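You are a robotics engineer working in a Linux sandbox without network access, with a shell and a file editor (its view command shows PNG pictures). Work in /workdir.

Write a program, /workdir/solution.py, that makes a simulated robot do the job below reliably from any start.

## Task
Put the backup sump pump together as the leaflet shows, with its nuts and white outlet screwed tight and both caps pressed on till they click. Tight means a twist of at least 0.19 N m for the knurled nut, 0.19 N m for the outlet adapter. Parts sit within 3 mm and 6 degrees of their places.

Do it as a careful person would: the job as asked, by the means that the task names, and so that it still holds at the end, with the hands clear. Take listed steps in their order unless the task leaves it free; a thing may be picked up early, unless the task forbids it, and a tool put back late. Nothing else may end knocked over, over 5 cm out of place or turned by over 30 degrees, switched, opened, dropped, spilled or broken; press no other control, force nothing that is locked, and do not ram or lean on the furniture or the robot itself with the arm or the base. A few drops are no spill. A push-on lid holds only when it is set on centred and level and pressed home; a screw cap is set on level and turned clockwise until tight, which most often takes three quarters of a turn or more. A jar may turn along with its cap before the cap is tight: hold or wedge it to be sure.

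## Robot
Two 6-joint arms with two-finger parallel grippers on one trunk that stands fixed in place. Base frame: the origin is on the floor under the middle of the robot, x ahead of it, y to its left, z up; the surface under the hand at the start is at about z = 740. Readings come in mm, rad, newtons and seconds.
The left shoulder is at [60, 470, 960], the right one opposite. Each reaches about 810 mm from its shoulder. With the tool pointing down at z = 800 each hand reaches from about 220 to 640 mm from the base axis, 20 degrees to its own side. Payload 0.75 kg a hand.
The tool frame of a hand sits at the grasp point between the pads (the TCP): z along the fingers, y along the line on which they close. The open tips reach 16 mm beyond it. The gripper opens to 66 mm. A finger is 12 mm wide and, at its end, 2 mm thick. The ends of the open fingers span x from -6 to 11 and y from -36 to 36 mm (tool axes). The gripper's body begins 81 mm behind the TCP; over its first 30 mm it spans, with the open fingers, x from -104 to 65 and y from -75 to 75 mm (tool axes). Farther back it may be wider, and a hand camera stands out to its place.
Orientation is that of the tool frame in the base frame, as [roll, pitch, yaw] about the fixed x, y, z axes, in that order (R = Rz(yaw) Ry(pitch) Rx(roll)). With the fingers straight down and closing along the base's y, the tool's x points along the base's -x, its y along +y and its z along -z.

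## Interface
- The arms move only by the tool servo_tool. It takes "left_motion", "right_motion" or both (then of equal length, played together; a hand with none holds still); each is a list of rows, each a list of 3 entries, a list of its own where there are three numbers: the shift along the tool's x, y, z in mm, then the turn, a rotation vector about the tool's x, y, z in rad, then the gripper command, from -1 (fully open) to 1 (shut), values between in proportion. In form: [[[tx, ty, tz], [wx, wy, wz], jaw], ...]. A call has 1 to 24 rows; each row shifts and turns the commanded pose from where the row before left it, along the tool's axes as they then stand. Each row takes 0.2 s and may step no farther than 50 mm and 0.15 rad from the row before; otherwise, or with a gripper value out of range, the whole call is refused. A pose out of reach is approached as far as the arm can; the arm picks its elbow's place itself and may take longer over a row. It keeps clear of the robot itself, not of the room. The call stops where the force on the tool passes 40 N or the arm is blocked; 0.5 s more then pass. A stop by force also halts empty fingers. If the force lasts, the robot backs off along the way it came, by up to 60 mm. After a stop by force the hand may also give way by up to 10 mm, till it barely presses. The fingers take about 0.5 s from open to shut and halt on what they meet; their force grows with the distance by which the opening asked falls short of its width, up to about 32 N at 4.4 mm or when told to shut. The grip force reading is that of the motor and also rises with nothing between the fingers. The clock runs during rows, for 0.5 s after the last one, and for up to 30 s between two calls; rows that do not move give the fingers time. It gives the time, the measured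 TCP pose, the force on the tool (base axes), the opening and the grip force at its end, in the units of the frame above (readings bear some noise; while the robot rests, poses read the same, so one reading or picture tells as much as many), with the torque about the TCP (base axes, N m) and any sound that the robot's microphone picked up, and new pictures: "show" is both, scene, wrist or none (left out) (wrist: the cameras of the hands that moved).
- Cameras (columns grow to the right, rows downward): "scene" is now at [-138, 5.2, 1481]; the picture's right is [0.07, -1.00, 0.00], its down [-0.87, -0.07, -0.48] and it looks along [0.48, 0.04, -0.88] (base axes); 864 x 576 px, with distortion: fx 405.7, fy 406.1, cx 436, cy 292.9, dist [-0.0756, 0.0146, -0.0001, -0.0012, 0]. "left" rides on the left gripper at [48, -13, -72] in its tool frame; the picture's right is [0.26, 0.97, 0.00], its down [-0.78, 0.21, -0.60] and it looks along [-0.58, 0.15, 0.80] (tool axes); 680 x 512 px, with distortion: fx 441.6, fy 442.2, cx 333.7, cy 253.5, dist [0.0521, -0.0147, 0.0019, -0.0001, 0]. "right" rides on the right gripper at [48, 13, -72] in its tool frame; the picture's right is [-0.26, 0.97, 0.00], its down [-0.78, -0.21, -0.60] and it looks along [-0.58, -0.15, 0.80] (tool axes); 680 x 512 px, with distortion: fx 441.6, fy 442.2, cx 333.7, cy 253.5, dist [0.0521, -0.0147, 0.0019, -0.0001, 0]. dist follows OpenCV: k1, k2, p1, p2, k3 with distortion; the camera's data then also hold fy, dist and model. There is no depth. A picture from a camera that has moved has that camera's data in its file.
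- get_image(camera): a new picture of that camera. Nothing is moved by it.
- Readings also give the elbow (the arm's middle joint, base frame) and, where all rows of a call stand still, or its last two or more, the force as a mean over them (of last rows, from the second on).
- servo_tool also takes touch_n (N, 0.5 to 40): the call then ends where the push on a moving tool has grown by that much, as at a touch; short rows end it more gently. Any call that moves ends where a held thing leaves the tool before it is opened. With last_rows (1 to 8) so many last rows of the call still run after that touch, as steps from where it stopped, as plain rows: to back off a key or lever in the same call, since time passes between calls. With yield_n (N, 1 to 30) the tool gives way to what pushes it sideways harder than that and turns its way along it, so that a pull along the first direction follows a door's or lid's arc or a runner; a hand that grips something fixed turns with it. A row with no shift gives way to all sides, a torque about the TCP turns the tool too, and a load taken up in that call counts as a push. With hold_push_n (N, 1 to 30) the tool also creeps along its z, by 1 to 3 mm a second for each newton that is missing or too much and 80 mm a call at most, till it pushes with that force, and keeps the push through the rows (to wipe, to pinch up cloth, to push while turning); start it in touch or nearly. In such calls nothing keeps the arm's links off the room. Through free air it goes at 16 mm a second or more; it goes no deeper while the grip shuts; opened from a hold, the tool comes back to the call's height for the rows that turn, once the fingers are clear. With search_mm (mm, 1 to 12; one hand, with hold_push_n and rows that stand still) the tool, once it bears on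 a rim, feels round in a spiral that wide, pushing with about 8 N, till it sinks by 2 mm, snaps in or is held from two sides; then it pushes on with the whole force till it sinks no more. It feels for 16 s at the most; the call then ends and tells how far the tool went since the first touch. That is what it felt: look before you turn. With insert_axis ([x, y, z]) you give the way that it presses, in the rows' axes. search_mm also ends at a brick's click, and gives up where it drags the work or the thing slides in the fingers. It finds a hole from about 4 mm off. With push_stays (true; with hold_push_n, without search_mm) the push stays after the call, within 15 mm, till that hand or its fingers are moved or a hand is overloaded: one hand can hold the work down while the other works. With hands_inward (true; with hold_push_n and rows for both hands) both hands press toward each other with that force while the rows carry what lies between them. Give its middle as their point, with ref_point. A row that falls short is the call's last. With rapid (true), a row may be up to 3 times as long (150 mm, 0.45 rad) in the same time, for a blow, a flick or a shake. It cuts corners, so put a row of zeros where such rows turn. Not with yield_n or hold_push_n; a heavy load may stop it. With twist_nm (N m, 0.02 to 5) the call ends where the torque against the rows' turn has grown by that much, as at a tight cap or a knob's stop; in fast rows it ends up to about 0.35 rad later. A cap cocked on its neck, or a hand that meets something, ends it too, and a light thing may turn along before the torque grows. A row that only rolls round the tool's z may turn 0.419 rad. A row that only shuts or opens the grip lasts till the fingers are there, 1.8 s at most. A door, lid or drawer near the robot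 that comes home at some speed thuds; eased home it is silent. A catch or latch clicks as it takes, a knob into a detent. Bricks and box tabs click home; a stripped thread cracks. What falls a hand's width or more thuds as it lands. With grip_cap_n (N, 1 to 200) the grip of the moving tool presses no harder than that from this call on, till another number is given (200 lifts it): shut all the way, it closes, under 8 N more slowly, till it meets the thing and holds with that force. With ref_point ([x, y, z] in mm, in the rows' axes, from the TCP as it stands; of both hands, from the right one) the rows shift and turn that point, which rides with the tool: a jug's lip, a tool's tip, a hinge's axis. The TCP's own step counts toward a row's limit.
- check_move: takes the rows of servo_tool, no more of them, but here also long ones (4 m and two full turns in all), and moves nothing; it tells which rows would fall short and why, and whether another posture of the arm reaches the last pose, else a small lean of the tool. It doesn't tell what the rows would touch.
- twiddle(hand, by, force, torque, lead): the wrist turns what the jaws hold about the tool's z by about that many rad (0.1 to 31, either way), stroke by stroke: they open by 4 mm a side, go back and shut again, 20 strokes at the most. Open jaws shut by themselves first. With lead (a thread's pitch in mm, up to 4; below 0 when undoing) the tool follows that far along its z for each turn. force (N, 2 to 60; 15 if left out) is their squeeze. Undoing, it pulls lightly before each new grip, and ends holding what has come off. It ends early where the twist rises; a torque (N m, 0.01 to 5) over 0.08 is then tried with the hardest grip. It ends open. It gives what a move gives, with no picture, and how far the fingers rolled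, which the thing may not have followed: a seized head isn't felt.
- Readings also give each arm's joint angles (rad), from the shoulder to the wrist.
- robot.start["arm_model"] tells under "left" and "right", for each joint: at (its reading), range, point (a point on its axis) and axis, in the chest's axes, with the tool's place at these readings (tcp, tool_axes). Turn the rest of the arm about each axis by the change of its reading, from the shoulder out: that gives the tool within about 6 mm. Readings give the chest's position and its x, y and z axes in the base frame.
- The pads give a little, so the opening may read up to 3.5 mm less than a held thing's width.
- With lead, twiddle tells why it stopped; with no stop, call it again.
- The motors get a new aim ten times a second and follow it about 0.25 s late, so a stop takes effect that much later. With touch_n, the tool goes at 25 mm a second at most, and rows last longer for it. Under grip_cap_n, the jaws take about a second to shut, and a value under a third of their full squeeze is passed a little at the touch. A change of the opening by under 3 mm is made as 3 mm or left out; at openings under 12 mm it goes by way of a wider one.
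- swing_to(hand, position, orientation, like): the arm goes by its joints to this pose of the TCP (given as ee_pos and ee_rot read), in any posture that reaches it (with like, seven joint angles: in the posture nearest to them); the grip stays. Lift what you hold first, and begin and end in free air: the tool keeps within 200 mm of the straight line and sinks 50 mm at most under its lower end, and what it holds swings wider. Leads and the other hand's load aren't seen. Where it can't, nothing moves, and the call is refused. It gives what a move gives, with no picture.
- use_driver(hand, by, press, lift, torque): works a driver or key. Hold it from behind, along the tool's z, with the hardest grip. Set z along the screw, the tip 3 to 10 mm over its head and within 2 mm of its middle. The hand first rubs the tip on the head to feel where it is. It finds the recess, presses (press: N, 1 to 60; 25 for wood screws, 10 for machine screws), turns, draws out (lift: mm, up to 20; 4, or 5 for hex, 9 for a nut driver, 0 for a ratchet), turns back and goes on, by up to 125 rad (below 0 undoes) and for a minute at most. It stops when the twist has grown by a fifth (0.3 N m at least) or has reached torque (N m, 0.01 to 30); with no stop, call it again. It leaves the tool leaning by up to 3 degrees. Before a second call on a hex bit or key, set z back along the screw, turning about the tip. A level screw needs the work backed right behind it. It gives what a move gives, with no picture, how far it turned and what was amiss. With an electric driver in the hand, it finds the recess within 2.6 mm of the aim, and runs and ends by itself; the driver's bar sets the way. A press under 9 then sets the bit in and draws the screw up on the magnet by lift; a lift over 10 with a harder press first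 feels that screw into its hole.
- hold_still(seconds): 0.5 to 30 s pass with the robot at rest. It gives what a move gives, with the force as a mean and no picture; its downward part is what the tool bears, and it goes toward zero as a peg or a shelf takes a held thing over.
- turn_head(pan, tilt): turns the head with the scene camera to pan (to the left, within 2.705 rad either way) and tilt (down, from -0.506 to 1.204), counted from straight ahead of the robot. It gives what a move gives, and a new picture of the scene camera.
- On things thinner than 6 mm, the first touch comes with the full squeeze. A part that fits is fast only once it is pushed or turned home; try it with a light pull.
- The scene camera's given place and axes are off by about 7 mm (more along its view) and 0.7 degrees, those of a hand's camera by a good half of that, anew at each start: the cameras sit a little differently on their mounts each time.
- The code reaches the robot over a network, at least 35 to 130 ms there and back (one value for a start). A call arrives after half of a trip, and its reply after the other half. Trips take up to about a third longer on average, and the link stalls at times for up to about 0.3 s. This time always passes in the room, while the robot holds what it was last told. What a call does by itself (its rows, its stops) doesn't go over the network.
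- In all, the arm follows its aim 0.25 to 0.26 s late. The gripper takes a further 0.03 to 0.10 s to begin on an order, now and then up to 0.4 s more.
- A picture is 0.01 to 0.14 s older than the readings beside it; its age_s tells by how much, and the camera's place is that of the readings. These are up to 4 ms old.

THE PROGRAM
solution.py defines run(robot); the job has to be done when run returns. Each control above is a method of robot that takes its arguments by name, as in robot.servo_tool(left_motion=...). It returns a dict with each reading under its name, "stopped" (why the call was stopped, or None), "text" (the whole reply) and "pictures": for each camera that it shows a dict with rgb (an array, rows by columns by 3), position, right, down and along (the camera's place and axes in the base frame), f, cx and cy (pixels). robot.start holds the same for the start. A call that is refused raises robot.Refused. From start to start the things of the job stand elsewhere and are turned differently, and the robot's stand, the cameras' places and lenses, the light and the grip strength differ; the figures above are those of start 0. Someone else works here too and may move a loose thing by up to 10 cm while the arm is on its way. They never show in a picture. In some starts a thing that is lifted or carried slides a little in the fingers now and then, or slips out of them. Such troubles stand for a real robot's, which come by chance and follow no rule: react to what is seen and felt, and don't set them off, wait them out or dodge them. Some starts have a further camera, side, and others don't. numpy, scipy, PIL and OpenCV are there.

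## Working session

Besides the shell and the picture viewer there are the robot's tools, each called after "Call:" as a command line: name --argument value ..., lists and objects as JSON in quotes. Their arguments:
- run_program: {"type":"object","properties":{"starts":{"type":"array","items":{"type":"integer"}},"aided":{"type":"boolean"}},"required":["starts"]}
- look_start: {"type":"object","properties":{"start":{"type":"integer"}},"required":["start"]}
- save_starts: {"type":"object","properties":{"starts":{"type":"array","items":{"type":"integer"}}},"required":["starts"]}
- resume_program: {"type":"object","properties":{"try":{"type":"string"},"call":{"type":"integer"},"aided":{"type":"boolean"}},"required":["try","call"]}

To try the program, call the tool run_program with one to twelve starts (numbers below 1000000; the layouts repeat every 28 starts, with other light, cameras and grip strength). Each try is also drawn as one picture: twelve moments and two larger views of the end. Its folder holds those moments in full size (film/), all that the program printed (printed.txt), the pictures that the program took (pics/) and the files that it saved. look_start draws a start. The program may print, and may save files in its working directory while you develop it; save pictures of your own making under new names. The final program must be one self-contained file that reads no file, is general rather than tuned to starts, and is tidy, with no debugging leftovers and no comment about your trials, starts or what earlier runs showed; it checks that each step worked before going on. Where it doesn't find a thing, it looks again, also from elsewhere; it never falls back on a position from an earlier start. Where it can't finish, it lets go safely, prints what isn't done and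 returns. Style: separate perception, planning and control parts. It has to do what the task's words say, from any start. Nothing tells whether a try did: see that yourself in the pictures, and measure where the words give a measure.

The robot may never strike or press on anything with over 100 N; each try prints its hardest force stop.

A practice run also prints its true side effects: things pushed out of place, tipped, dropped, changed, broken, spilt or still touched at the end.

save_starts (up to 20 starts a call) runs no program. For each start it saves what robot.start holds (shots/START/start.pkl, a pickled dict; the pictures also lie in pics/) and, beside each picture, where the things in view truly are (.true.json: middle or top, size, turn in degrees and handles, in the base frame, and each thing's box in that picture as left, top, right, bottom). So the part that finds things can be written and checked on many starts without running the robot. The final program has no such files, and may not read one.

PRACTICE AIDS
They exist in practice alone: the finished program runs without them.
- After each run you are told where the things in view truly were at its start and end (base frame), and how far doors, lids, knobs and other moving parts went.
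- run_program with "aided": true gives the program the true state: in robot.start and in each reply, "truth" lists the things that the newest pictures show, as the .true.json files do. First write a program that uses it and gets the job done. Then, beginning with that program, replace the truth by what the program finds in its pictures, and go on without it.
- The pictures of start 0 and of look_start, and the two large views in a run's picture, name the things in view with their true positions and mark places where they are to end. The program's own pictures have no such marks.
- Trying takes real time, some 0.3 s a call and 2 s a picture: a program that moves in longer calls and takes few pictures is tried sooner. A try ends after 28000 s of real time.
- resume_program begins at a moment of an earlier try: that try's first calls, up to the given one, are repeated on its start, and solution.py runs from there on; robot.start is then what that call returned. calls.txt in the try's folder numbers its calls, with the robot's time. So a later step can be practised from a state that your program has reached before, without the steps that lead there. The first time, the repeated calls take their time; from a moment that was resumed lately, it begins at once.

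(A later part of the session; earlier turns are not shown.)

```bash
cd /workdir/dev; cat src/45_bench.py src/20_parts.py
```

```text
# ======================================================================================
# Perception: finding things and the free bench top
# ======================================================================================

# The material by which a part is found, and two circles (radius, height) between which it shows.
BADGES = {
    'housing': ('dark', (68, 8), (68, 44)), 'impeller': ('yellow', (33, 3), (20, 7)), 'ring': ('red', (49, 2), (49, 5)),
    'motor': ('green', (50, 5), (24, 55)), 'nut': ('steel', (10, 17), (6, 17)), 'poppet': ('blue', (9, 10), (3, 34)),
    'adapter': ('white', (22, 6), (19, 44)), 'riser': ('grey', (13, 8), (13, 72)), 'rod': ('brass', (1, 25), (1, 128)),
    'bumper': ('dark', (8, 3), (8, 13)), 'float': ('orange', (19, 8), (19, 44)), 'cap': ('dark', (20, 4), (19, 18)),
    'stop': ('red', (7, 3), (7, 17)),
}


def circle(radius, height, count=8):
    return radius * heading(np.arange(count) * 2 * np.pi / count) + (0, 0, height)


def unexplained(world, hand, picture):
    """Map of the pixels that show neither the fingers nor a known thing."""
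    taken = np.zeros(picture.free.shape, np.uint8)
    for shape, pose in world.scene(hand):
        picture.mark(taken, carry(pose, shape.hull), 2)
    return picture.free & (taken == 0)


def likely_places(world, hand, picture, thing, level):
    """Places at this level where the picture has the colour of an upright part, with bench top round it."""
    material, low, high = BADGES[thing.name]
    outer, hollow = thing.shape.solids[0, 3], thing.name == 'ring'
    body, around = np.vstack([circle(*ring) for ring in np.linspace(low, high, 3)]), circle(1.15 * outer + 7, 0, 12)
    colour = picture.likeness(MATERIALS.index(material)) * unexplained(world, hand, picture)
    pixels = picture.grid(3 if outer < 15 else 5).reshape(-1, 2)
    pixels = pixels[picture.at(cv2.blur(colour, (161, 161) if hollow else (13, 13)), pixels) > (0.02 if hollow else 0.2)]
    places = world.on_plane(hand, picture.rays(pixels), level + body[:, 2].mean()) - (0, 0, body[:, 2].mean())
    places = places[norm(places - world.arms[hand].camera()[:3, 3]) < 750]

    def mean(layer, points):
        return picture.at(layer, picture.project(carry(inverse(world.arms[hand].camera()), places[:, None] + points))).mean(1)

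    score = mean(colour, body) * (1 - mean(colour, around)) * np.minimum(1, mean(picture.likeness(0), around) / 0.35)
    best = []
    while len(best) < 3 and len(score) and score.max() > 0.4:
        best.append(places[score.argmax()])
        score = score * (norm(places - best[-1]) > outer + 15)
    return best


def likely_yaws(picture, shape, pose):
    """Turns about its axis that bring a shape's side bodies onto their colours, best first."""
    sides = [face for face in shape.faces if norm(face[:2]) > 30 and face[2] == face[4] and face[5] > face[3]]
    points = np.vstack([circle(0.7 * r, (z0 + z1) / 2) + (x, y, 0) for x, y, r, z0, _, z1, _ in sides])
    weights = np.repeat([face[2] for face in sides], 8)
    yaws = np.radians(np.arange(0, 360, 2.0))
    score = picture.at(picture.likeness(shape.materials[0]), picture.project(carry(pose @ turn(Z, yaws), points))) @ weights
    score = ndimage.gaussian_filter1d(score, 1.5, mode='wrap')
    peaks = np.flatnonzero(score == ndimage.maximum_filter1d(score, 41, mode='wrap'))
    return yaws[peaks[np.argsort(-score[peaks])][:2]]


def turn_motor_by_pins(world, hand, picture, motor):
    """Of the three turns that fit the motor's lugs, adopt the one that has its pins where the picture shows them."""
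    poses = inverse(world.arms[hand].camera()) @ motor.pose @ turn(Z, np.radians([0, 120, 240]))
    pixels = picture.project(carry(poses, np.vstack([circle(1.5, 72) + (x, y, 0) for x, y in PINS])))
    brass = 1 - picture.at(picture.likeness(MATERIALS.index('dark')), pixels).mean(1)
    if picture.at(picture.free, pixels).all() and brass.max() > max(0.6, brass[0] + 0.2):
        world.spin(motor, turn(Z, np.radians(120 * brass.argmax())))


def adopt(world, hand, picture, thing, poses, covariance, reach):
    """Try a thing at each of these poses and keep the one that the picture bears out best, if any."""
    trials = []
    for pose in poses:
        for _ in range(3):
            world.put(thing, pose, covariance)
            fit, cover = world.measure(hand, picture, thing, reach) or (None, None)
            if not fit or cover.score < 0.5 or cover.on_bench < 0.3 or fit.quality < 0.35:
                break
            note('      ?', thing.name, pose[:3, 3], 'q%.2f c%.2f s%.0f n%d sh%.2f b%.2f' % (fit.quality, cover.score, fit.surprise, fit.count, cover.share, cover.on_bench))
            if fit.quality > 0.7 and fit.surprise < 25 and cover.share > (0.55 if fit.count > 150 else 0.8):
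                trials.append((fit.quality + cover.score, pose, fit))
                break
            found = world.arms[hand].camera() @ fit.pose
            pose = shift((*found[:2, 3], pose[2, 3])) @ turn(Z, bearing(found[:3, 0]))
    if not trials:
        world.lose(thing)
        return False
    _, pose, fit = max(trials, key=lambda trial: trial[0])
    world.put(thing, pose, covariance)
    world.absorb(hand, thing, fit)
    return True


def find_standing(world, hand, picture, thing):
    """Look for a part that stands on the bench; the ring may lie on its rest or half off it."""
    level, up, tilt = {'ring': (TABLE + 9, 5.0, 0.15), 'rod': (TABLE + 4, 1.0, 0.015)}.get(thing.name, (TABLE, 0.3, 0.003))
    camera = world.arms[hand].camera()
    for place in likely_places(world, hand, picture, thing, level):
        poses, reach = [shift(place)], 4 + 0.1 * thing.shape.radius * picture.lens[0, 0] / norm(place - camera[:3, 3])
        if not thing.shape.round:
            poses = shift(place) @ turn(Z, likely_yaws(picture, thing.shape, inverse(camera) @ shift(place)))
        if adopt(world, hand, picture, thing, poses, spread_of(80, up, tilt, 0.01 if thing.shape.round else 0.3), reach):
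            return True
    return False


def find_rack(world, hand, picture):
    """Look round the rod for the rack that it stands in. The shaft, which is hard to see, stands at the other end."""
    rack, shaft, foot = world['rack'], world['shaft'], np.r_[world['rod'].place[:2], TABLE]
    poses = shift(foot) @ turn(Z, np.radians(np.arange(0, 360, 2.0))) @ shift((-IN_RACK['rod'][0], 0, 0))
    top = np.array([(x, y, 22) for x in range(-40, 81, 10) for y in (-15, 15)], float)
    brightness = [picture.at(picture.tone[..., 0], picture.project(carry(inverse(world.arms[hand].camera()) @ poses, points)))
                  for points in (top, top * (1, 1.7, 1))]
    score = np.clip(brightness[0] - brightness[1], 0, 0.3).mean(1) + 0.2 * np.exp(-((brightness[0] - picture.bench[0] - 0.3) / 0.15) ** 2).mean(1)
    if adopt(world, hand, picture, rack, poses[[score.argmax()]], spread_of(10, 0.3, 0.003, 0.1), 6) and not shaft.known:
        world.put(shaft, rack.pose @ shift(IN_RACK['shaft']), spread_of(0.6, 0.6, 0.015, 0.01), rack)
        shaft.haunt = (rack, IN_RACK['shaft'])


def find_in_haunt(world, hand, picture, thing):
    """Look for a part in the seat that it was last taken from or brought to."""
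    carrier, place = thing.haunt
    for height in (0, 8, 16) if carrier.known else ():
        world.put(thing, carrier.pose @ shift(place) @ lift(height), spread_of(0.8, 4.0, 0.03, 0.02), carrier)
        if world.track(hand, picture, thing, 0.72, 1.0):
            return True
    world.lose(thing)
    return False


def find_missing(world, hand, picture, least=0.0):
    """Look for the things of at least this radius that have no known place, large ones first. Returns those found."""
    missing, failed = [thing for thing in world.things if thing.local is None and thing.shape.radius > least], {'rack', 'shaft'}
    for thing in sorted(missing, key=lambda thing: -thing.shape.radius):
        if thing.haunt and find_in_haunt(world, hand, picture, thing):
            continue
        if thing.name not in failed and not find_standing(world, hand, picture, thing):
            failed.add(thing.name)
    if world['rod'].known and not world['rack'].known:
        find_rack(world, hand, picture)
    return [thing for thing in missing if thing.known]


def well_shown(picture, placed):
    """Whether a small part at each of these points of the camera's frame would show whole and large enough."""
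    if 'inner' not in picture.maps:
        picture.maps['inner'] = cv2.erode(picture.free.astype(np.uint8), np.ones((41, 41))) > 0
    return (placed[..., 2] > 100) & (norm(placed) < 520) & picture.at(picture.maps['inner'], picture.project(placed))


class Bench:
    """A map of the bench top from above. Whatever lies behind or beside the top that was seen is taken as a wall."""
    CELL, LOW, HIGH = 6.0, np.array([150.0, -780.0]), np.array([930.0, 840.0])

    def __init__(self):
        cells = np.stack(np.meshgrid(*map(np.arange, self.LOW, self.HIGH, [self.CELL] * 2), indexing='ij'), -1)
        self.points = np.concatenate([cells, np.full(cells.shape[:2] + (1,), TABLE)], -1)
        self.views, self.votes, self.searched, self.margin, self.bare = np.zeros((5, *cells.shape[:2]))
        self.rest = None
        self.room = np.full(cells.shape[:2], 1e3)

    def add(self, world, hand, picture):
        placed = carry(inverse(world.arms[hand].camera()), self.points)
        pixels = picture.project(placed)
        shown = (placed[..., 2] > 50) & (norm(placed) < 800) & picture.at(unexplained(world, hand, picture), pixels)
        tone = picture.at(picture.tone, pixels) - picture.bench
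        self.views += shown
        self.votes += shown & (norm(tone[..., 1:]) < 0.06) & (np.abs(tone[..., 0] + 0.15) < 0.65)
        self.searched += well_shown(picture, placed)

    def update(self, world):
        top = ndimage.binary_opening(self.votes > 0.4 * self.views)
        if self.rest is None and world['ring'].known:
            self.rest = world['ring'].place
        self.bare = ndimage.distance_transform_edt(ndimage.binary_closing(top)) * self.CELL
        if self.rest is not None:
            self.bare = np.minimum(self.bare, norm(self.points - self.rest) - 85)
        for thing in world.known():
            top |= norm(self.points - thing.place) < thing.shape.radius + 35
        top = ndimage.binary_closing(top, iterations=4)
        regions = ndimage.label(top)[0]
        top = ndimage.binary_fill_holes(regions == np.bincount(regions[top], minlength=1).argmax())
        open_ahead = np.maximum.accumulate(top[::-1])[::-1] & (np.maximum.accumulate(top, 0) <= top)
        walls = ndimage.binary_opening(~top & ~open_ahead, iterations=2)
        self.top, self.tall = top, walls  # dev
        self.margin = ndimage.distance_transform_edt(top) * self.CELL
        self.room = (ndimage.distance_transform_edt(~walls) - ndimage.distance_transform_edt(walls)) * self.CELL

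    def at(self, layer, points):
        index = np.clip(np.rint((points[..., :2] - self.LOW) / self.CELL), 0, np.array(layer.shape) - 1).astype(int)
        return layer[index[..., 0], index[..., 1]]

    def interest(self, near=None):
        """How much each cell is worth a look: on or just past the known top, seldom seen, and near a lost thing's place."""
        beyond = ndimage.distance_transform_edt((self.margin == 0)) * self.CELL
        worth = np.where(self.margin > 0, 1, (self.views == 0) * (beyond < 120)) * 0.3 ** self.searched
        return worth if near is None else worth * (0.02 + np.exp(-(norm(self.points - near) / 130) ** 4))


# ======================================================================================
# The parts of the pump
# ======================================================================================

MATERIALS = ('table', 'wood', 'mirror', 'dark', 'steel', 'brass', 'white', 'grey', 'green', 'yellow', 'red', 'orange',
             'blue')


class Shape:
    """A rigid thing made of upright bodies of revolution and of boxes.

    A body is (x, y, profile). Its profile names materials and lists (radius, height) corners, from the
    bottom round the outside to the top. A box is (low corner, high corner, yaw, material). The solids are
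    upright tubes (x, y, inner radius, outer radius, bottom, top) that stand in for it in collision checks.
    """

    def __init__(self, *bodies, boxes=(), solids=None):
        faces, rims = [], []
        for x, y, profile in bodies:
            corners, material = [], 0
            for entry in profile:
                if isinstance(entry, str):
                    material = MATERIALS.index(entry)
                else:
                    corners.append((*entry, material))
            faces += [(x, y, *a[:2], *b) for a, b in zip(corners, corners[1:])]
            normals = [unit(np.array([b[1] - a[1], a[0] - b[0]])) for a, b in zip(corners, corners[1:])]
            for corner, below, above in zip(corners, normals[:1] + normals, normals + normals[-1:]):
                if corner[0] > 0 and (below @ above < 0.99 or below is above):
                    rims.append((x, y, *corner[:2], *unit(below + above)))
        self.faces, self.rims = np.array(faces, float).reshape(-1, 7), np.array(rims, float).reshape(-1, 6)
        self.boxes = [(np.array(low, float), np.array(high, float), turn(Z, yaw)[:3, :3]) for low, high, yaw, _ in boxes]
        self.materials = np.array([face[6] for face in faces] + [MATERIALS.index(box[3]) for box in boxes])
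        self.hull = self.outline(np.array([0.0, 0.0, 1e4]), 8.0)[0]
        self.height, self.radius = self.hull[:, 2].max(), norm(self.hull[:, :2]).max()
        self.solids = np.array(solids or [(0, 0, 0, self.radius, 0, self.height)], float)
        self.round = len(bodies) == 1 and not boxes

    def distance(self, points):
        """Signed distance of points from the solids."""
        x, y, z = np.moveaxis(points.astype(np.float32), -1, 0)[..., None]
        cx, cy, inner, outer, low, high = self.solids.astype(np.float32).T
        radius = np.hypot(x - cx, y - cy)
        across = np.maximum(radius - outer, np.where(inner > 0, inner - radius, -np.inf))
        return corner_distance(across, np.maximum(z - high, low - z)).min(-1)

    def cast(self, origin, rays):
        """Distance along each ray to the shape (infinite for a miss) and the face that it meets."""
        x, y, r0, z0, r1, z1, _ = self.faces.T
        ox, oy, (dx, dy, dz) = origin[0] - x, origin[1] - y, rays.T[:, :, None]
        flat = z0 == z1
        with np.errstate(all='ignore'):
            slope = np.where(flat, 0, (r1 - r0) / (z1 - z0))
            radius = r0 + slope * (origin[2] - z0)
            a, b = dx * dx + dy * dy - (slope * dz) ** 2, ox * dx + oy * dy - radius * slope * dz
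            root = np.sqrt(b * b - a * (ox * ox + oy * oy - radius * radius))
            depth = np.full(a.shape, np.inf)
            for t in ((-b - root) / a, (-b + root) / a):
                z = origin[2] + t * dz
                depth = np.where(~flat & (t > 0) & ((z - z0) * (z - z1) <= 0) & (t < depth), t, depth)
            t = (z0 - origin[2]) / dz
            radius = np.hypot(ox + t * dx, oy + t * dy)
            depth = np.where(flat & (t > 0) & ((radius - r0) * (radius - r1) <= 0), t, depth)
            for low, high, axes in self.boxes:
                a, b = (low - origin @ axes) / (rays @ axes), (high - origin @ axes) / (rays @ axes)
                near, far = np.minimum(a, b).max(1), np.maximum(a, b).min(1)
                depth = np.c_[depth, np.where((near < far) & (near > 0), near, np.inf)]
        return depth.min(1), depth.argmin(1)

    def outline(self, eye, step):
        """Points, tangents and outward normals of all lines that may show as edges from the eye."""
        lines = []

        def add(points, tangents, normals):
            lines.append(np.hstack(np.broadcast_arrays(points, tangents, normals)))

        def add_straight(start, end, normal):
            count = max(1, int(norm(end - start) / step))
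            add(start + np.outer((np.arange(count) + 0.5) / count, end - start), unit(end - start), normal)

        for x, y, radius, z, outward, upward in self.rims:
            count = int(np.clip(2 * np.pi * radius / step, 8, 120))
            radial = heading((np.arange(count) + 0.5) * 2 * np.pi / count)
            add((x, y, z) + radius * radial, np.cross(UP, radial), outward * radial + upward * UP)
        for x, y, r0, z0, r1, z1, _ in self.faces:
            outward, upward = unit(np.array([z1 - z0, r0 - r1]))
            sight = eye - (x, y, z0)
            if outward > 0.2 and z1 - z0 > 0.7 * step:
                cosine = (r0 - upward * sight[2] / outward) / max(norm(sight[:2]), 1e-6)
                for radial in heading(bearing(sight) + np.arccos(cosine) * np.array([-1, 1])) if abs(cosine) < 1 else ():
                    add_straight((x, y, z0) + r0 * radial, (x, y, z1) + r1 * radial, outward * radial + upward * UP)
        for low, high, axes in self.boxes:
            for a, b in itertools.combinations(np.array(list(itertools.product((0, 1), repeat=3))), 2):
                if np.abs(a - b).sum() == 1:
                    add_straight(axes @ np.where(a, high, low), axes @ np.where(b, high, low), axes @ unit(a + b - 1.0))
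        return np.hsplit(np.vstack(lines), 3)


def lathe(*profile, solids=None):
    return Shape((0, 0, profile), solids=solids)


STUD_ANGLES = np.radians([90, 210, 330])
STUDS = 64 * heading(STUD_ANGLES)[:, :2]
OUTLET, SOCKET = (118.0, 0.0), (-116.0, 0.0)
PINS = ((-8.0, 0.0), (8.0, 0.0))
PLAIN = ('shaft', 'rack')
IN_RACK = {'shaft': (60.0, 0.0, 4.0), 'rod': (-60.0, 0.0, 4.0)}

SHAPES = {
    'housing': Shape(
        (0, 0, ['dark', (0, 0), (73, 0), (76, 3), (76, 43), (74, 46), (44, 46), (44, 50), (41, 50), (41, 22),
                (4.5, 22), (4.5, 2)]),
        (*OUTLET, ['dark', (0, 0), (25, 0), (25, 50), (19.6, 50), 'brass', (19.6, 60), (17.8, 62), (14.7, 62),
                   (14.7, 42), 'dark', (9, 42), (9, 10)]),
        (*SOCKET, ['dark', (0, 0), (15, 0), (15, 30), (6.5, 30), (4.7, 28.5), (4.7, 5)]),
        *[(x, y, ['dark', (2.8, 46), (2.8, 70), 'steel', (2.8, 83), (2, 84), (0, 84)]) for x, y in STUDS],
        boxes=[((70, -15, 0), (98, 15, 30), 0, 'dark'), ((-105, -9, 0), (-70, 9, 17), 0, 'dark')],
        solids=[(0, 0, 0, 76, 0, 22), (0, 0, 41, 76, 0, 46), (0, 0, 41, 44, 0, 50), (85, 0, 0, 17, 0, 30),
                (*OUTLET, 0, 25, 0, 42), (*OUTLET, 14.7, 25, 0, 50), (*OUTLET, 14.7, 19.6, 0, 62),
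                (*SOCKET, 0, 15, 0, 30), (-82, 0, 0, 10, 0, 17), (-95, 0, 0, 10, 0, 17),
                *[(x, y, 0, 3, 0, 84) for x, y in STUDS]]),
    'shaft': lathe('mirror', (0, 0), (2.7, 0), (4, 1.5), (4, 74.5), 'steel', (2.7, 76), (0, 76)),
    'impeller': lathe('yellow', (4.3, 0), (38, 0), (38, 3), (12, 3), (12, 18), 'mirror', (12, 34), 'dark', (12, 49.5),
                      (10, 52), (4.3, 52), (4.3, 0), solids=[(0, 0, 0, 38, 0, 14), (0, 0, 0, 12, 0, 52)]),
    'ring': lathe('red', (45.7, 0), (53, 0), (53, 6), (45.7, 6), (45.7, 0), solids=[(0, 0, 45.7, 53, 0, 6)]),
    'motor': Shape(
        (0, 0, ['green', (0, 0), (55, 0), (55, 5.5), (28, 5.5), (28, 60), (26, 62), (20, 62), 'dark', (20, 67), (0, 67)]),
        *[(x, y, ['green', (3.3, 0), (10, 0), (10, 20), (3.3, 20), 'dark', (3.3, 0)]) for x, y in STUDS],
        *[(x, y, ['brass', (2.9, 67), (2.9, 73), (0, 73)]) for x, y in PINS],
        solids=[(0, 0, 0, 55, 0, 12), (0, 0, 0, 28, 0, 62), (0, 0, 0, 20, 0, 67), (0, 0, 0, 11, 0, 73),
                *[(x, y, 0, 10, 0, 20) for x, y in STUDS]]),
    'nut': lathe('mirror', (3, 0), (8, 0), (8, 3.9), (12, 3.9), (12, 16.6), 'steel', (3, 16.6), 'dark', (3, 0)),
    'poppet': lathe('blue', (0, 0), (6.3, 0), (6.3, 8), (13.4, 8), (13.4, 12), (5.9, 12), (5.9, 37), (5, 38), (0, 38),
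                    solids=[(0, 0, 0, 13.4, 0, 12), (0, 0, 0, 5.9, 0, 38)]),
    'adapter': lathe('white', (20, 0), (25.8, 0), (25.8, 24), (21.5, 24), (21.5, 47), (18, 47), (17, 45.5), (17, 25),
                     (10.7, 25), 'dark', (10.7, 12), solids=[(0, 0, 0, 25.8, 0, 24), (0, 0, 0, 21.5, 0, 47)]),
    'riser': lathe('grey', (13, 0), (15.5, 0), (16.7, 1.2), (16.7, 78.8), (15.5, 80), (13, 80), (13, 0)),
    'rod': lathe('brass', (0, 0), (2.7, 0), (4, 1.5), (4, 18), (6.2, 18), (6.2, 21), (4, 21), (4, 133.5), (2.7, 135),
                 (0, 135), solids=[(0, 0, 0, 4, 0, 135), (0, 0, 0, 6.2, 18, 21)]),
    'bumper': lathe('dark', (4.3, 0), (11, 0), (11, 14), (4.3, 14), (4.3, 0)),
    'float': lathe('orange', (5.5, 0), (19, 0), (24, 5), (24, 45), (19, 50), (5.5, 50), (5.5, 0)),
    'cap': lathe('dark', (0, 0), (24.7, 0), (24.7, 17), (20, 20), (0, 20)),
    'stop': lathe('red', (0, 0), (10.4, 0), (10.4, 15.5), (8, 19), (0, 19)),
    'rack': Shape(
        *[(x, 0, ['dark', (radius, 22.05), (0, 22.05)]) for x, radius in ((-60, 4.5), (0, 7), (60, 4.5))],
        boxes=[((-85, -20, 21.5), (85, 20, 22), 0, 'wood'), ((-85, -20, 0), (85, 20, 21.5), 0, 'table')],
        solids=[(x, 0, 0, 23, 0, 22) for x in np.linspace(-70, 70, 7)]),
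}
```

```bash
cd /workdir/dev; cat src/00_head.py src/10_geometry.py; cat src/30_vision.py
```

```text
"""Assemble the backup sump pump with two soft arms and their hand cameras.

The file has five parts: geometry, the parts of the pump, perception, planning and control.
Lengths are in mm and angles in rad; a pose is a 4 x 4 matrix.
"""
import itertools
import re
from dataclasses import dataclass
from functools import partial

import cv2
import numpy as np
from scipy import ndimage
from scipy.optimize import least_squares
from scipy.spatial.distance import cdist
from scipy.spatial.transform import Rotation


# ======================================================================================
# Geometry
# ======================================================================================

X, Y, Z = range(3)
TABLE = 740.0
SIDE = {'left': 1.0, 'right': -1.0}
OTHER = {'left': 'right', 'right': 'left'}
SHOULDER = {hand: np.array([60.0, 470.0 * side, 960.0]) for hand, side in SIDE.items()}
JOINT_AXES = (Z, Y, Y, Z, Y, Z)
JOINT_ORIGINS = ((0, 0, 0), (0, 0, 0), (60, 0, 300), (0, 0, 200), (0, 0, 100), (0, 0, 105))
UPPER_ARM, FOREARM, HAND_LENGTH = np.hypot(60, 300), 300.0, 200.0
ELBOW_STRAIGHT = np.arctan2(60, 300)
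LINK_MASSES = ((1, 0.8, (20, 0, 200)), (2, 0.4, (0, 0, 100)), (3, 0.45, (0, 0, 60)), (5, 0.9, (0, 0, 0)))
FINGERTIP = 16.0
PAD_TIP = np.array([3.0, 0.0, FINGERTIP])
OPEN = 66.0
UP = np.array([0.0, 0.0, 1.0])


def turn(axis, angle):
    angle = np.asarray(angle, float)
    pose = np.tile(np.eye(4), angle.shape + (1, 1))
    i, j = (axis + 1) % 3, (axis + 2) % 3
    pose[..., i, i] = pose[..., j, j] = np.cos(angle)
    pose[..., j, i] = np.sin(angle)
    pose[..., i, j] = -np.sin(angle)
    return pose


def shift(offset):
    offset = np.asarray(offset, float)
    pose = np.tile(np.eye(4), offset.shape[:-1] + (1, 1))
    pose[..., :3, 3] = offset
    return pose


def lift(height):
    return shift(np.multiply.outer(height, (0, 0, 1)))


PADS = lift(FINGERTIP - 6)


def inverse(pose):
    return np.linalg.inv(pose)


def carry(pose, points):
    """Points of a frame, in the frame that holds the pose."""
    return points @ np.swapaxes(pose[..., :3, :3], -1, -2) + pose[..., None, :3, 3]


def spot(pose, point):
    return pose[..., :3, :3] @ np.asarray(point, float) + pose[..., :3, 3]


def from_twist(twist):
    pose = shift(twist[:3])
    pose[:3, :3] = Rotation.from_rotvec(twist[3:]).as_matrix()
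    return pose


def to_twist(pose):
    return np.r_[pose[:3, 3], Rotation.from_matrix(pose[:3, :3]).as_rotvec()]


def adjoint(pose):
    """Matrix that takes a twist from a frame into the frame that holds its pose."""
    result = np.kron(np.eye(2), pose[:3, :3])
    result[:3, 3:] = np.cross(pose[:3, 3], pose[:3, :3], axis=0)
    return result


def norm(vectors):
    return np.linalg.norm(vectors, axis=-1)


def unit(vectors):
    return vectors / np.maximum(norm(vectors), 1e-9)[..., None]


def wrap(angle):
    return (angle + np.pi) % (2 * np.pi) - np.pi


def bearing(vector):
    return np.arctan2(vector[..., 1], vector[..., 0])


def heading(angle):
    return np.stack([np.cos(angle), np.sin(angle), 0 * angle], -1)


def tilt_of(pose):
    return np.arccos(np.clip(pose[..., 2, 2], -1, 1))


def pointing(yaw, lean):
    """Tool turned fingers down, closing level, with the fingers leaning towards the bearing yaw."""
    return turn(Z, yaw) @ turn(Y, np.pi - np.asarray(lean))


def link_frames(joints):
    """Frames of the six joints and of the tool, seen from the shoulder."""
    frames, pose = [], np.eye(4)
    for i, (axis, origin) in enumerate(zip(JOINT_AXES, JOINT_ORIGINS)):
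        pose = pose @ shift(origin) @ turn(axis, joints[..., i])
        frames.append(pose)
    return frames + [pose @ lift(HAND_LENGTH - JOINT_ORIGINS[5][2])]


def joints_for(pose):
    """Joint angles, elbow up, for tool poses seen from the shoulder; the elbow is straight if out of reach."""
    wrist = spot(pose, (0, 0, -HAND_LENGTH))
    cosine = (norm(wrist) ** 2 - UPPER_ARM ** 2 - FOREARM ** 2) / (2 * UPPER_ARM * FOREARM)
    bend = np.arccos(np.clip(cosine, -1, 1))
    waist, elbow = bearing(wrist), bend + ELBOW_STRAIGHT
    shoulder = (np.arctan2(norm(wrist[..., :2]), wrist[..., 2]) - ELBOW_STRAIGHT
                - np.arctan2(FOREARM * np.sin(bend), UPPER_ARM + FOREARM * np.cos(bend)))
    rest = turn(Y, -shoulder - elbow) @ turn(Z, -waist) @ pose
    return np.stack([waist, shoulder, elbow, bearing(rest[..., :3, 2]), tilt_of(rest),
                     np.arctan2(rest[..., 2, 1], -rest[..., 2, 0])], -1)


def tip_motion(joints):
    """How the fingertips shift and turn for a turn of each joint."""
    frames = link_frames(joints)
    tip = spot(frames[6], PAD_TIP)
    return np.array([np.r_[np.cross(frame[:3, axis], tip - frame[:3, 3]), frame[:3, axis]]
                     for frame, axis in zip(frames, JOINT_AXES)]).T


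def gravity_torques(joints, masses=LINK_MASSES):
    """Torque in N m that masses (link, kg, centre), by default the arm's own, put on each joint."""
    frames = link_frames(joints)
    torques = np.zeros(np.shape(joints))
    for link, mass, centre in masses:
        for i in range(link + 1):
            lever, axis = spot(frames[link], centre) - frames[i][..., :3, 3], frames[i][..., :3, JOINT_AXES[i]]
            torques[..., i] += (axis[..., 1] * lever[..., 0] - axis[..., 0] * lever[..., 1]) * mass * 9.81e-3
    return torques


def load_torques(joints, mass):
    return gravity_torques(joints, [(5, mass, (0, 0, HAND_LENGTH - JOINT_ORIGINS[5][2]))])


def shoulder_torque(joints, mass):
    return (gravity_torques(joints) + load_torques(joints, mass))[..., 1]


def finger_corners(length):
    """Corners (x, distance outside the opening) of a finger's section at a length from its tip."""
    back, front = -1.8 - 0.354 * length, 8 + 0.204 * length
    inner, outer = 0.097 * length, 2.3 + 0.424 * length
    return np.array([(back, inner), (front, inner), (front, outer), (back, outer)])


def finger_point(side, corner, length, width):
    x, outside = finger_corners(length)[corner]
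    return np.array([x, side * (width / 2 + outside), FINGERTIP - length])


def hand_spheres(hand, width):
    """Spheres (x, y, z, radius) that fill the gripper, in the tool frame."""
    spheres = [(x, y, -97, 18) for x in (-8, 8) for y in np.linspace(-63, 63, 6)]
    spheres += [(55, -13 * SIDE[hand], -88, 15), (-82, 0, -125, 30), (-45, 0, -125, 22), (0, 0, -130, 33),
                (0, 0, -165, 33), (0, 0, -200, 38)]
    for side in (-1, 1):
        spheres += [(x, side * (width / 2 + 21), -64, 15) for x in (-18, 0, 18)]
        for length in (1.5, 5, 9.5, 15, 22, 30, 40, 52, 66):
            (back, inner), _, (front, outer), _ = finger_corners(length)
            radius = (outer - inner) / 2
            spheres += [(x, side * (width / 2 + inner + radius), FINGERTIP - length, radius)
                        for x in np.linspace(back + 0.8 * radius, front - 0.8 * radius, 3)]
    return np.array(spheres)


def corner_distance(a, b):
    """Signed distance from the region where both a and b are negative."""
    return np.hypot(np.maximum(a, 0), np.maximum(b, 0)) + np.minimum(np.maximum(a, b), 0)


# ======================================================================================
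# Perception: single pictures
# ======================================================================================

# Brightness, red over green and blue over green, as logarithms.
TONE_AXES = np.array([[1 / 3, 1 / 3, 1 / 3], [1, -1, 0], [0, -1, 1]], np.float32)
TONE_WEIGHTS = np.array([0.6, 1.3, 1.3])
# Each material's tone against that of the bench top, and its spread.
TONES, TONE_SPREADS = np.array([
    [(-0.10, 0.00, 0.00), (0.22, 0.025, 0.03)],
    [(0.28, 0.00, 0.01), (0.12, 0.025, 0.03)],
    [(-0.30, 0.00, 0.02), (0.30, 0.04, 0.06)],
    [(-0.93, -0.08, 0.16), (0.38, 0.06, 0.08)],
    [(0.12, -0.10, 0.19), (0.36, 0.05, 0.07)],
    [(-0.50, 0.15, -0.50), (0.48, 0.10, 0.24)],
    [(0.05, -0.08, 0.15), (0.28, 0.035, 0.055)],
    [(-0.10, -0.09, 0.17), (0.24, 0.04, 0.06)],
    [(-0.58, -0.47, 0.13), (0.40, 0.14, 0.07)],
    [(-0.40, 0.24, -0.87), (0.36, 0.09, 0.34)],
    [(-0.52, 0.70, 0.00), (0.32, 0.18, 0.12)],
    [(-0.35, 0.50, -0.40), (0.30, 0.13, 0.18)],
    [(-0.48, -0.50, 0.66), (0.28, 0.14, 0.12)],
], np.float32).transpose(1, 0, 2)
SHINY = [MATERIALS.index(name) for name in ('mirror', 'steel', 'brass', 'grey')]
MIRROR = MATERIALS.index('mirror')
TONE_LOW, TONE_STEP, TONE_COUNT = np.float32([-2.0, -1.0, -1.8]), np.float32([0.1, 0.02, 0.025]), (32, 116, 120)


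def likeness_tables():
    """For each material and each tone, how much that tone speaks for the material, from 0 to 1."""
    tones = TONE_LOW + TONE_STEP * np.indices(TONE_COUNT, np.float32).reshape(3, -1).T
    densities = np.array([(1 + (((tones - tone) / spread) ** 2).sum(1) / 8) ** -5.5 / spread.prod()
                          for tone, spread in zip(TONES, TONE_SPREADS)])
    densities[MIRROR] = 0
    return densities / (0.9 * densities + 0.1 * densities.max(0) + 0.5 * densities[0] * (densities != densities[0]) + 4)


LIKENESS = likeness_tables()


class Picture:
    """One undistorted picture of a hand camera. Poses and points given to it are in the camera's frame."""

    def __init__(self, data):
        self.lens = np.array([[data['f'], 0, data['cx']], [0, data.get('fy', data['f']), data['cy']], [0, 0, 1.0]])
        distortion = np.array(data.get('dist', np.zeros(5)), float)
        self.rgb = cv2.undistort(np.ascontiguousarray(data['rgb']), self.lens, distortion)
        self.smooth = cv2.GaussianBlur(self.rgb.astype(np.float32), (0, 0), 0.7)
        self.tone = np.log(cv2.GaussianBlur(self.smooth, (0, 0), 0.8) + 12) @ TONE_AXES.T
        self.size = np.array(self.rgb.shape[1::-1])
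        inside = cv2.undistort(np.full(self.rgb.shape[:2], 255, np.uint8), self.lens, distortion)
        self.free = cv2.erode(inside, np.ones((5, 5)), borderValue=0) > 250
        self.bench = np.zeros(3, np.float32)
        self.maps = {}
        self.data = data  # dev

    def project(self, points):
        pixels = points @ self.lens.T
        return pixels[..., :2] / np.maximum(pixels[..., 2:], 1e-3)

    def rays(self, pixels):
        return unit(np.c_[pixels, np.ones(len(pixels))] @ np.linalg.inv(self.lens).T)

    def grid(self, step, low=(0, 0), high=None):
        high = self.size if high is None else high
        return np.stack(np.meshgrid(np.arange(low[0], high[0], step), np.arange(low[1], high[1], step)), -1)

    def at(self, layer, pixels):
        index = np.clip(np.rint(pixels), 0, self.size - 1).astype(int)
        return layer[index[..., 1], index[..., 0]]

    def mark(self, layer, points, margin):
        """Set a layer to 1 within the outline of the points and a margin round it."""
        if points[:, 2].mean() > 10:
            outline = cv2.convexHull(np.clip(self.project(points), -9000, 9000).astype(np.int32))
            cv2.fillConvexPoly(layer, outline, 1)
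            cv2.polylines(layer, [outline], True, 1, 2 * margin)

    def hide_fingers(self, mount, width):
        hidden = np.zeros(self.free.shape, np.uint8)
        for side in (-1, 1):
            finger = [finger_point(side, corner, length, width) for corner in range(4) for length in (0, 80)]
            root = [(x, side * (width / 2 + y), z) for y in (8, 34)
                    for x, z in ((15, -32), (26, -44), (30, -56), (30, -70), (-10, -70), (-10, -32))]
            for points in (finger, root):
                self.mark(hidden, carry(inverse(mount), np.array(points, float)), 4)
        self.free &= hidden == 0

    def hide_balls(self, centres, radii):
        hidden = np.zeros(self.free.shape, np.uint8)
        for centre, radius in zip(centres, radii):
            self.mark(hidden, centre + (radius + 2) * heading(np.arange(8) * np.pi / 4), 1)
        self.free &= hidden == 0

    def likeness(self, material):
        """Map from 0 to 1 of how much each pixel looks like the material."""
        if 'index' not in self.maps:
            index = np.rint((self.tone - self.bench - TONE_LOW) / TONE_STEP).astype(np.int32)
            self.maps['index'] = np.ravel_multi_index(np.moveaxis(index, -1, 0), TONE_COUNT, mode='clip')
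        if material not in self.maps:
            self.maps[material] = LIKENESS[material][self.maps['index']]
        return self.maps[material]

    def find_edges(self, pixels, normals, behind, ahead, reach):
        """Offset along each normal to the likeliest edge between two materials, and its strength (0 for none)."""
        line = pixels[:, None] + normals[:, None] * np.arange(-reach - 2, reach + 3)[:, None]
        along = normals[:, None, ::-1] * (1, -1)
        colour = sum(cv2.remap(self.smooth, (line + along * k).astype(np.float32), None, cv2.INTER_LINEAR,
                               borderMode=cv2.BORDER_REPLICATE) for k in (-1.5, 0, 1.5)) / 3
        step = colour[:, 2:] - colour[:, :-2]
        change = (step / ((colour[:, 2:] + colour[:, :-2]) / 2 + 12)) @ TONE_AXES.T * TONE_WEIGHTS
        expected = np.einsum('nsk,nk->ns', change, unit((TONES[ahead] - TONES[behind]) * TONE_WEIGHTS))
        shading, shiny = np.abs(change[..., 0]), np.isin(behind, SHINY) | np.isin(ahead, SHINY)
        expected = np.where(shiny[:, None], np.maximum(expected, 0.6 * shading), expected)
        contrast = np.where((behind == ahead)[:, None], shading, expected)[:, 1:-1].clip(0)
        size = norm(step)
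        peak = (size[:, 1:-1] >= size[:, :-2]) & (size[:, 1:-1] > size[:, 2:]) & self.at(self.free, line[:, 2:-2])
        strength = peak * contrast / (contrast + 0.12)
        offsets = np.arange(-reach, reach + 1)
        best, rows = (strength * np.exp(-(offsets / reach) ** 2)).argmax(1), np.arange(len(pixels))
        before, top, after = (size[rows, best + k] for k in range(3))
        fine = np.clip(0.5 * (before - after) / np.minimum(before - 2 * top + after, -1e-6), -0.5, 0.5)
        return offsets[best] + fine, strength[rows, best] * (strength[rows, best] > 0.13)


def nominal_mount(hand):
    axes = turn(Z, np.radians(-14.8) * SIDE[hand]) @ turn(Y, np.radians(-36.6)) @ turn(Z, np.pi / 2)
    return shift((48, -13 * SIDE[hand], -72)) @ axes


def fit_mount(hand, pictures):
    """The camera's true pose on the tool, from the edges of the open fingers."""
    points, directions, insides = [], [], []
    for side in (-1, 1):
        for start, end, count in (((0, 0), (1, 0), 5), ((2, 0), (2, 45), 16), ((0, 0), (0, 45), 16)):
            a, b = finger_point(side, *start, OPEN), finger_point(side, *end, OPEN)
            points += list(a + np.outer((np.arange(count) + 0.7) / (count + 0.4), b - a))
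            directions += [b - a] * count
            insides += [(0, side * (OPEN / 2 + 6), -12)] * count
    points, directions, insides = np.array(points), np.array(directions), np.array(insides)
    dark, table = np.full(len(points), MATERIALS.index('dark')), np.zeros(len(points), int)

    def mount(error):
        return shift(error[:3]) @ nominal_mount(hand) @ from_twist(np.r_[0, 0, 0, error[3:]])

    def seen(error, what):
        return pictures[0].project(carry(inverse(mount(error)), what))

    error = np.zeros(6)
    for reach in (40, 30, 20, 12, 8, 5, 4):
        pixels = seen(error, points)
        normals = unit(seen(error, points + 0.01 * directions) - pixels)[:, ::-1] * (-1, 1)
        normals *= np.sign(((pixels - seen(error, insides)) * normals).sum(1))[:, None]
        offsets, strengths = np.array([p.find_edges(pixels, normals, dark, table, reach) for p in pictures]).swapaxes(0, 1)
        weights = strengths * (strengths > 0.55) * pictures[0].at(pictures[0].free, pixels) / max(0.5, reach / 8)

        def misfit(trial):
            moved = ((seen(trial, points) - pixels) * normals).sum(1)
            return np.r_[((moved - offsets) * weights).ravel(), trial / (4, 3, 5, 0.006, 0.006, 0.006)]
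        error = least_squares(misfit, error, loss='soft_l1', x_scale='jac').x
    return mount(error)


def cast_scene(scene, rays):
    """Depth, index in the scene (-1 for none), face and material that each ray meets first."""
    depth = np.full(len(rays), np.inf)
    owner, face, material = np.full(len(rays), -1), np.zeros(len(rays), int), np.zeros(len(rays), int)
    for index, (shape, pose) in enumerate(scene):
        middle = spot(pose, (0, 0, shape.height / 2))
        near = np.flatnonzero(middle @ middle - (rays @ middle) ** 2 < shape.radius ** 2 + shape.height ** 2 / 4 + 4)
        if len(near):
            distance, hit = shape.cast(inverse(pose)[:3, 3], rays[near] @ pose[:3, :3])
            first = distance < depth[near]
            near, hit = near[first], hit[first]
            depth[near], owner[near], face[near], material[near] = distance[first], index, hit, shape.materials[hit]
    return depth, owner, face, material


def visible_edges(picture, shape, pose, others):
    """Edge points of a shape that the picture should show: points, pixels, normals and the materials on both sides."""
    eye = inverse(pose)[:3, 3]
    scene = [(shape, pose)] + others
    points, tangents, outward = shape.outline(eye, 5 * norm(eye - (0, 0, shape.height / 2)) / picture.lens[0, 0])
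    placed = carry(pose, points + 0.08 * outward)
    shown = np.flatnonzero((placed[:, 2] > 20) & picture.at(picture.free, picture.project(placed)))
    shown = shown[cast_scene(scene, unit(placed[shown]))[0] > norm(placed[shown])]
    points, pixels = points[shown], picture.project(carry(pose, points[shown]))
    normals = unit(picture.project(carry(pose, points + 0.1 * tangents[shown])) - pixels)[:, ::-1] * (-1, 1)
    beside = np.vstack([pixels + normals * offset for offset in (-0.6, 0.6, -2.2, 2.2)])
    _, owner, face, material = (layer.reshape(4, -1) for layer in cast_scene(scene, picture.rays(beside)))
    face = face + 1000 * owner
    clean = (face[0] != face[1]) & (material[:2] == material[2:]).all(0)
    clean &= (material[0] != material[1]) | (face[:2] == face[2:]).all(0)
    return points[clean], pixels[clean], normals[clean], material[0, clean], material[1, clean]


def pixel_motion(picture, pose, points, directions):
    """How far each point's pixel moves along a direction for each component of a twist in the shape's frame."""
    placed = carry(pose, points)
    gradient = directions * np.diag(picture.lens)[:2] / placed[:, 2:]
    gradient = np.c_[gradient, -(gradient * placed[:, :2]).sum(1) / placed[:, 2]] @ pose[:3, :3]
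    return np.c_[gradient, np.cross(points, gradient)]


@dataclass
class Cover:
    """How well colours agree with a shape's silhouette."""
    score: float = 0.0
    offset: np.ndarray = None
    area: float = 0.0
    share: float = 0.0
    on_bench: float = 0.0


def match_colours(picture, shape, pose, others, reach=0.0):
    """Slide a shape's silhouette by up to reach pixels to where its colours are inside it and not round it."""
    hull = carry(pose, shape.hull)
    if hull[:, 2].max() < 20:
        return Cover()
    corners = picture.project(hull[hull[:, 2] > 10])
    pad = 4 + 0.08 * min(np.ptp(corners, axis=0).max(), 400)
    low, high = np.maximum(corners.min(0) - pad, -reach - 30), np.minimum(corners.max(0) + pad, picture.size + reach + 30)
    if (high - low < 4).any():
        return Cover()
    step = max(1.2, np.sqrt((high - low).prod() / 2500))
    grid = picture.grid(step, low, high)
    pixels = grid.reshape(-1, 2)
    _, owner, _, material = cast_scene([(shape, pose)] + others, picture.rays(pixels))
    own = owner == 0
    spread = [ndimage.binary_dilation(own.reshape(grid.shape[:2]), iterations=k).ravel() for k in (1, 2 + int(3 / step))]
    band = spread[1] & ~spread[0] & (owner < 0)
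    own &= material != MIRROR
    if own.sum() < 8:
        return Cover()
    inside, outside = (np.flatnonzero(mask)[::1 + mask.sum() // 300] for mask in (own, band))
    stride = max(1.0, reach / 10)
    offsets = picture.grid(stride, (-reach, -reach), (reach + 0.5, reach + 0.5)).reshape(-1, 2)

    def mean_likeness(points, materials):
        moved = pixels[points] + offsets[:, None]
        free, value = picture.at(picture.free, moved), np.zeros(moved.shape[:2])
        for kind in np.unique(materials):
            value[:, materials == kind] = picture.at(picture.likeness(kind), moved[:, materials == kind])
        return (value * free).sum(1) / (free.sum(1) + 1e-6), free.sum(1) / max(len(points), 1)

    filled, share = mean_likeness(inside, material[inside])
    spilt, _ = mean_likeness(outside, np.full(len(outside), np.bincount(material[own]).argmax()))
    score = filled * (1 - 0.8 * spilt)
    best = (score * np.minimum(1, share / max(0.5 * share.max(), 1e-6)) - 0.05 * norm(offsets) / (reach + 1)).argmax()
    on_bench = mean_likeness(outside, np.zeros(len(outside), int))[0][best]
    return Cover(score[best], offsets[best], share[best] * own.sum() * step ** 2, share[best], on_bench)


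def match_edges(picture, shape, pose, others, reach=0.0):
    """Slide a shape's edges by up to reach pixels to where the brightness changes most across them."""
    points, pixels, normals, _, _ = visible_edges(picture, shape, pose, others)
    if len(points) < 8:
        return Cover()
    offsets = picture.grid(1.5, (-reach, -reach), (reach + 0.5, reach + 0.5)).reshape(-1, 2)
    moved = pixels + offsets[:, None]
    change = np.abs(picture.at(picture.tone[..., 0], moved + 1.5 * normals) - picture.at(picture.tone[..., 0], moved - 1.5 * normals))
    score = (picture.at(picture.free, moved) * change / (change + 0.06)).mean(1)
    best = (score - 0.1 * (norm(offsets) / (reach + 1)) ** 2).argmax()
    share = picture.at(picture.free, picture.project(carry(pose, shape.hull)) + offsets[best]).mean()
    return Cover(score[best], offsets[best], 20.0 * len(points), share, 1.0)


@dataclass
class Fit:
    """A shape's pose fitted to edges. The information and the pull are the edges' own, without the prior."""
    pose: np.ndarray
    information: np.ndarray
    pull: np.ndarray
    quality: float
    count: int
    surprise: float


def fit_edges(picture, shape, pose, prior, others, start=np.zeros(6), reach=6):
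    """Fit a shape to a picture's edges, given the covariance of its pose; None if too little of it shows."""
    twist, stiffness = start.copy(), np.linalg.inv(prior)
    for reach in [r for r in (20, 13, 8, 5) if r <= reach] + [4, 3, 2]:
        fitted = pose @ from_twist(twist)
        points, pixels, normals, behind, ahead = visible_edges(picture, shape, fitted, others)
        if len(points) < 8:
            return None
        offsets, strengths = picture.find_edges(pixels, normals, behind, ahead, reach)
        motion = pixel_motion(picture, fitted, points, normals)
        blur = np.hypot(0.35, 0.2 * picture.lens[0, 0] / carry(fitted, points)[:, 2])
        faint = np.isin(behind, (0, MIRROR)) & np.isin(ahead, (0, MIRROR))
        step = np.zeros(6)
        for width in (reach, reach / 2, reach / 3, reach / 4):
            misfit = offsets - motion @ step
            weights = np.where(faint, 0.4, 1) * strengths / (1 + (misfit / np.maximum(width, 1.5 * blur)) ** 2) ** 2
            weights = weights / blur ** 2 / max(1.0, weights.sum() / 14)
            information = motion.T @ (motion * weights[:, None])
            step = np.linalg.solve(information + stiffness, motion.T @ (weights * offsets) - stiffness @ twist)
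        twist = twist + step
    misfit = offsets - motion @ step
    importance = np.where(faint | (behind == ahead), 0.3, 1.0)
    quality = importance @ ((strengths > 0) & (np.abs(misfit) < 0.6 + 1.5 * blur)) / importance.sum()
    return Fit(pose @ from_twist(twist), information, motion.T @ (weights * misfit), quality, len(points),
               twist @ stiffness @ twist)


def twist_for_offset(picture, shape, pose, prior, offset):
    """The likeliest twist that moves a shape's middle by an offset in pixels, and that middle's uncertainty."""
    hull = carry(pose, shape.hull)
    shown = (hull[:, 2] > 20) & picture.at(picture.free, picture.project(hull))
    middle = np.tile((shape.hull[shown] if shown.any() else shape.hull).mean(0), (2, 1))
    motion = pixel_motion(picture, pose, middle, np.eye(2))
    spread = motion @ prior @ motion.T
    return prior @ motion.T @ np.linalg.solve(spread + np.eye(2), offset), np.sqrt(np.linalg.eigvalsh(spread)[-1])
```

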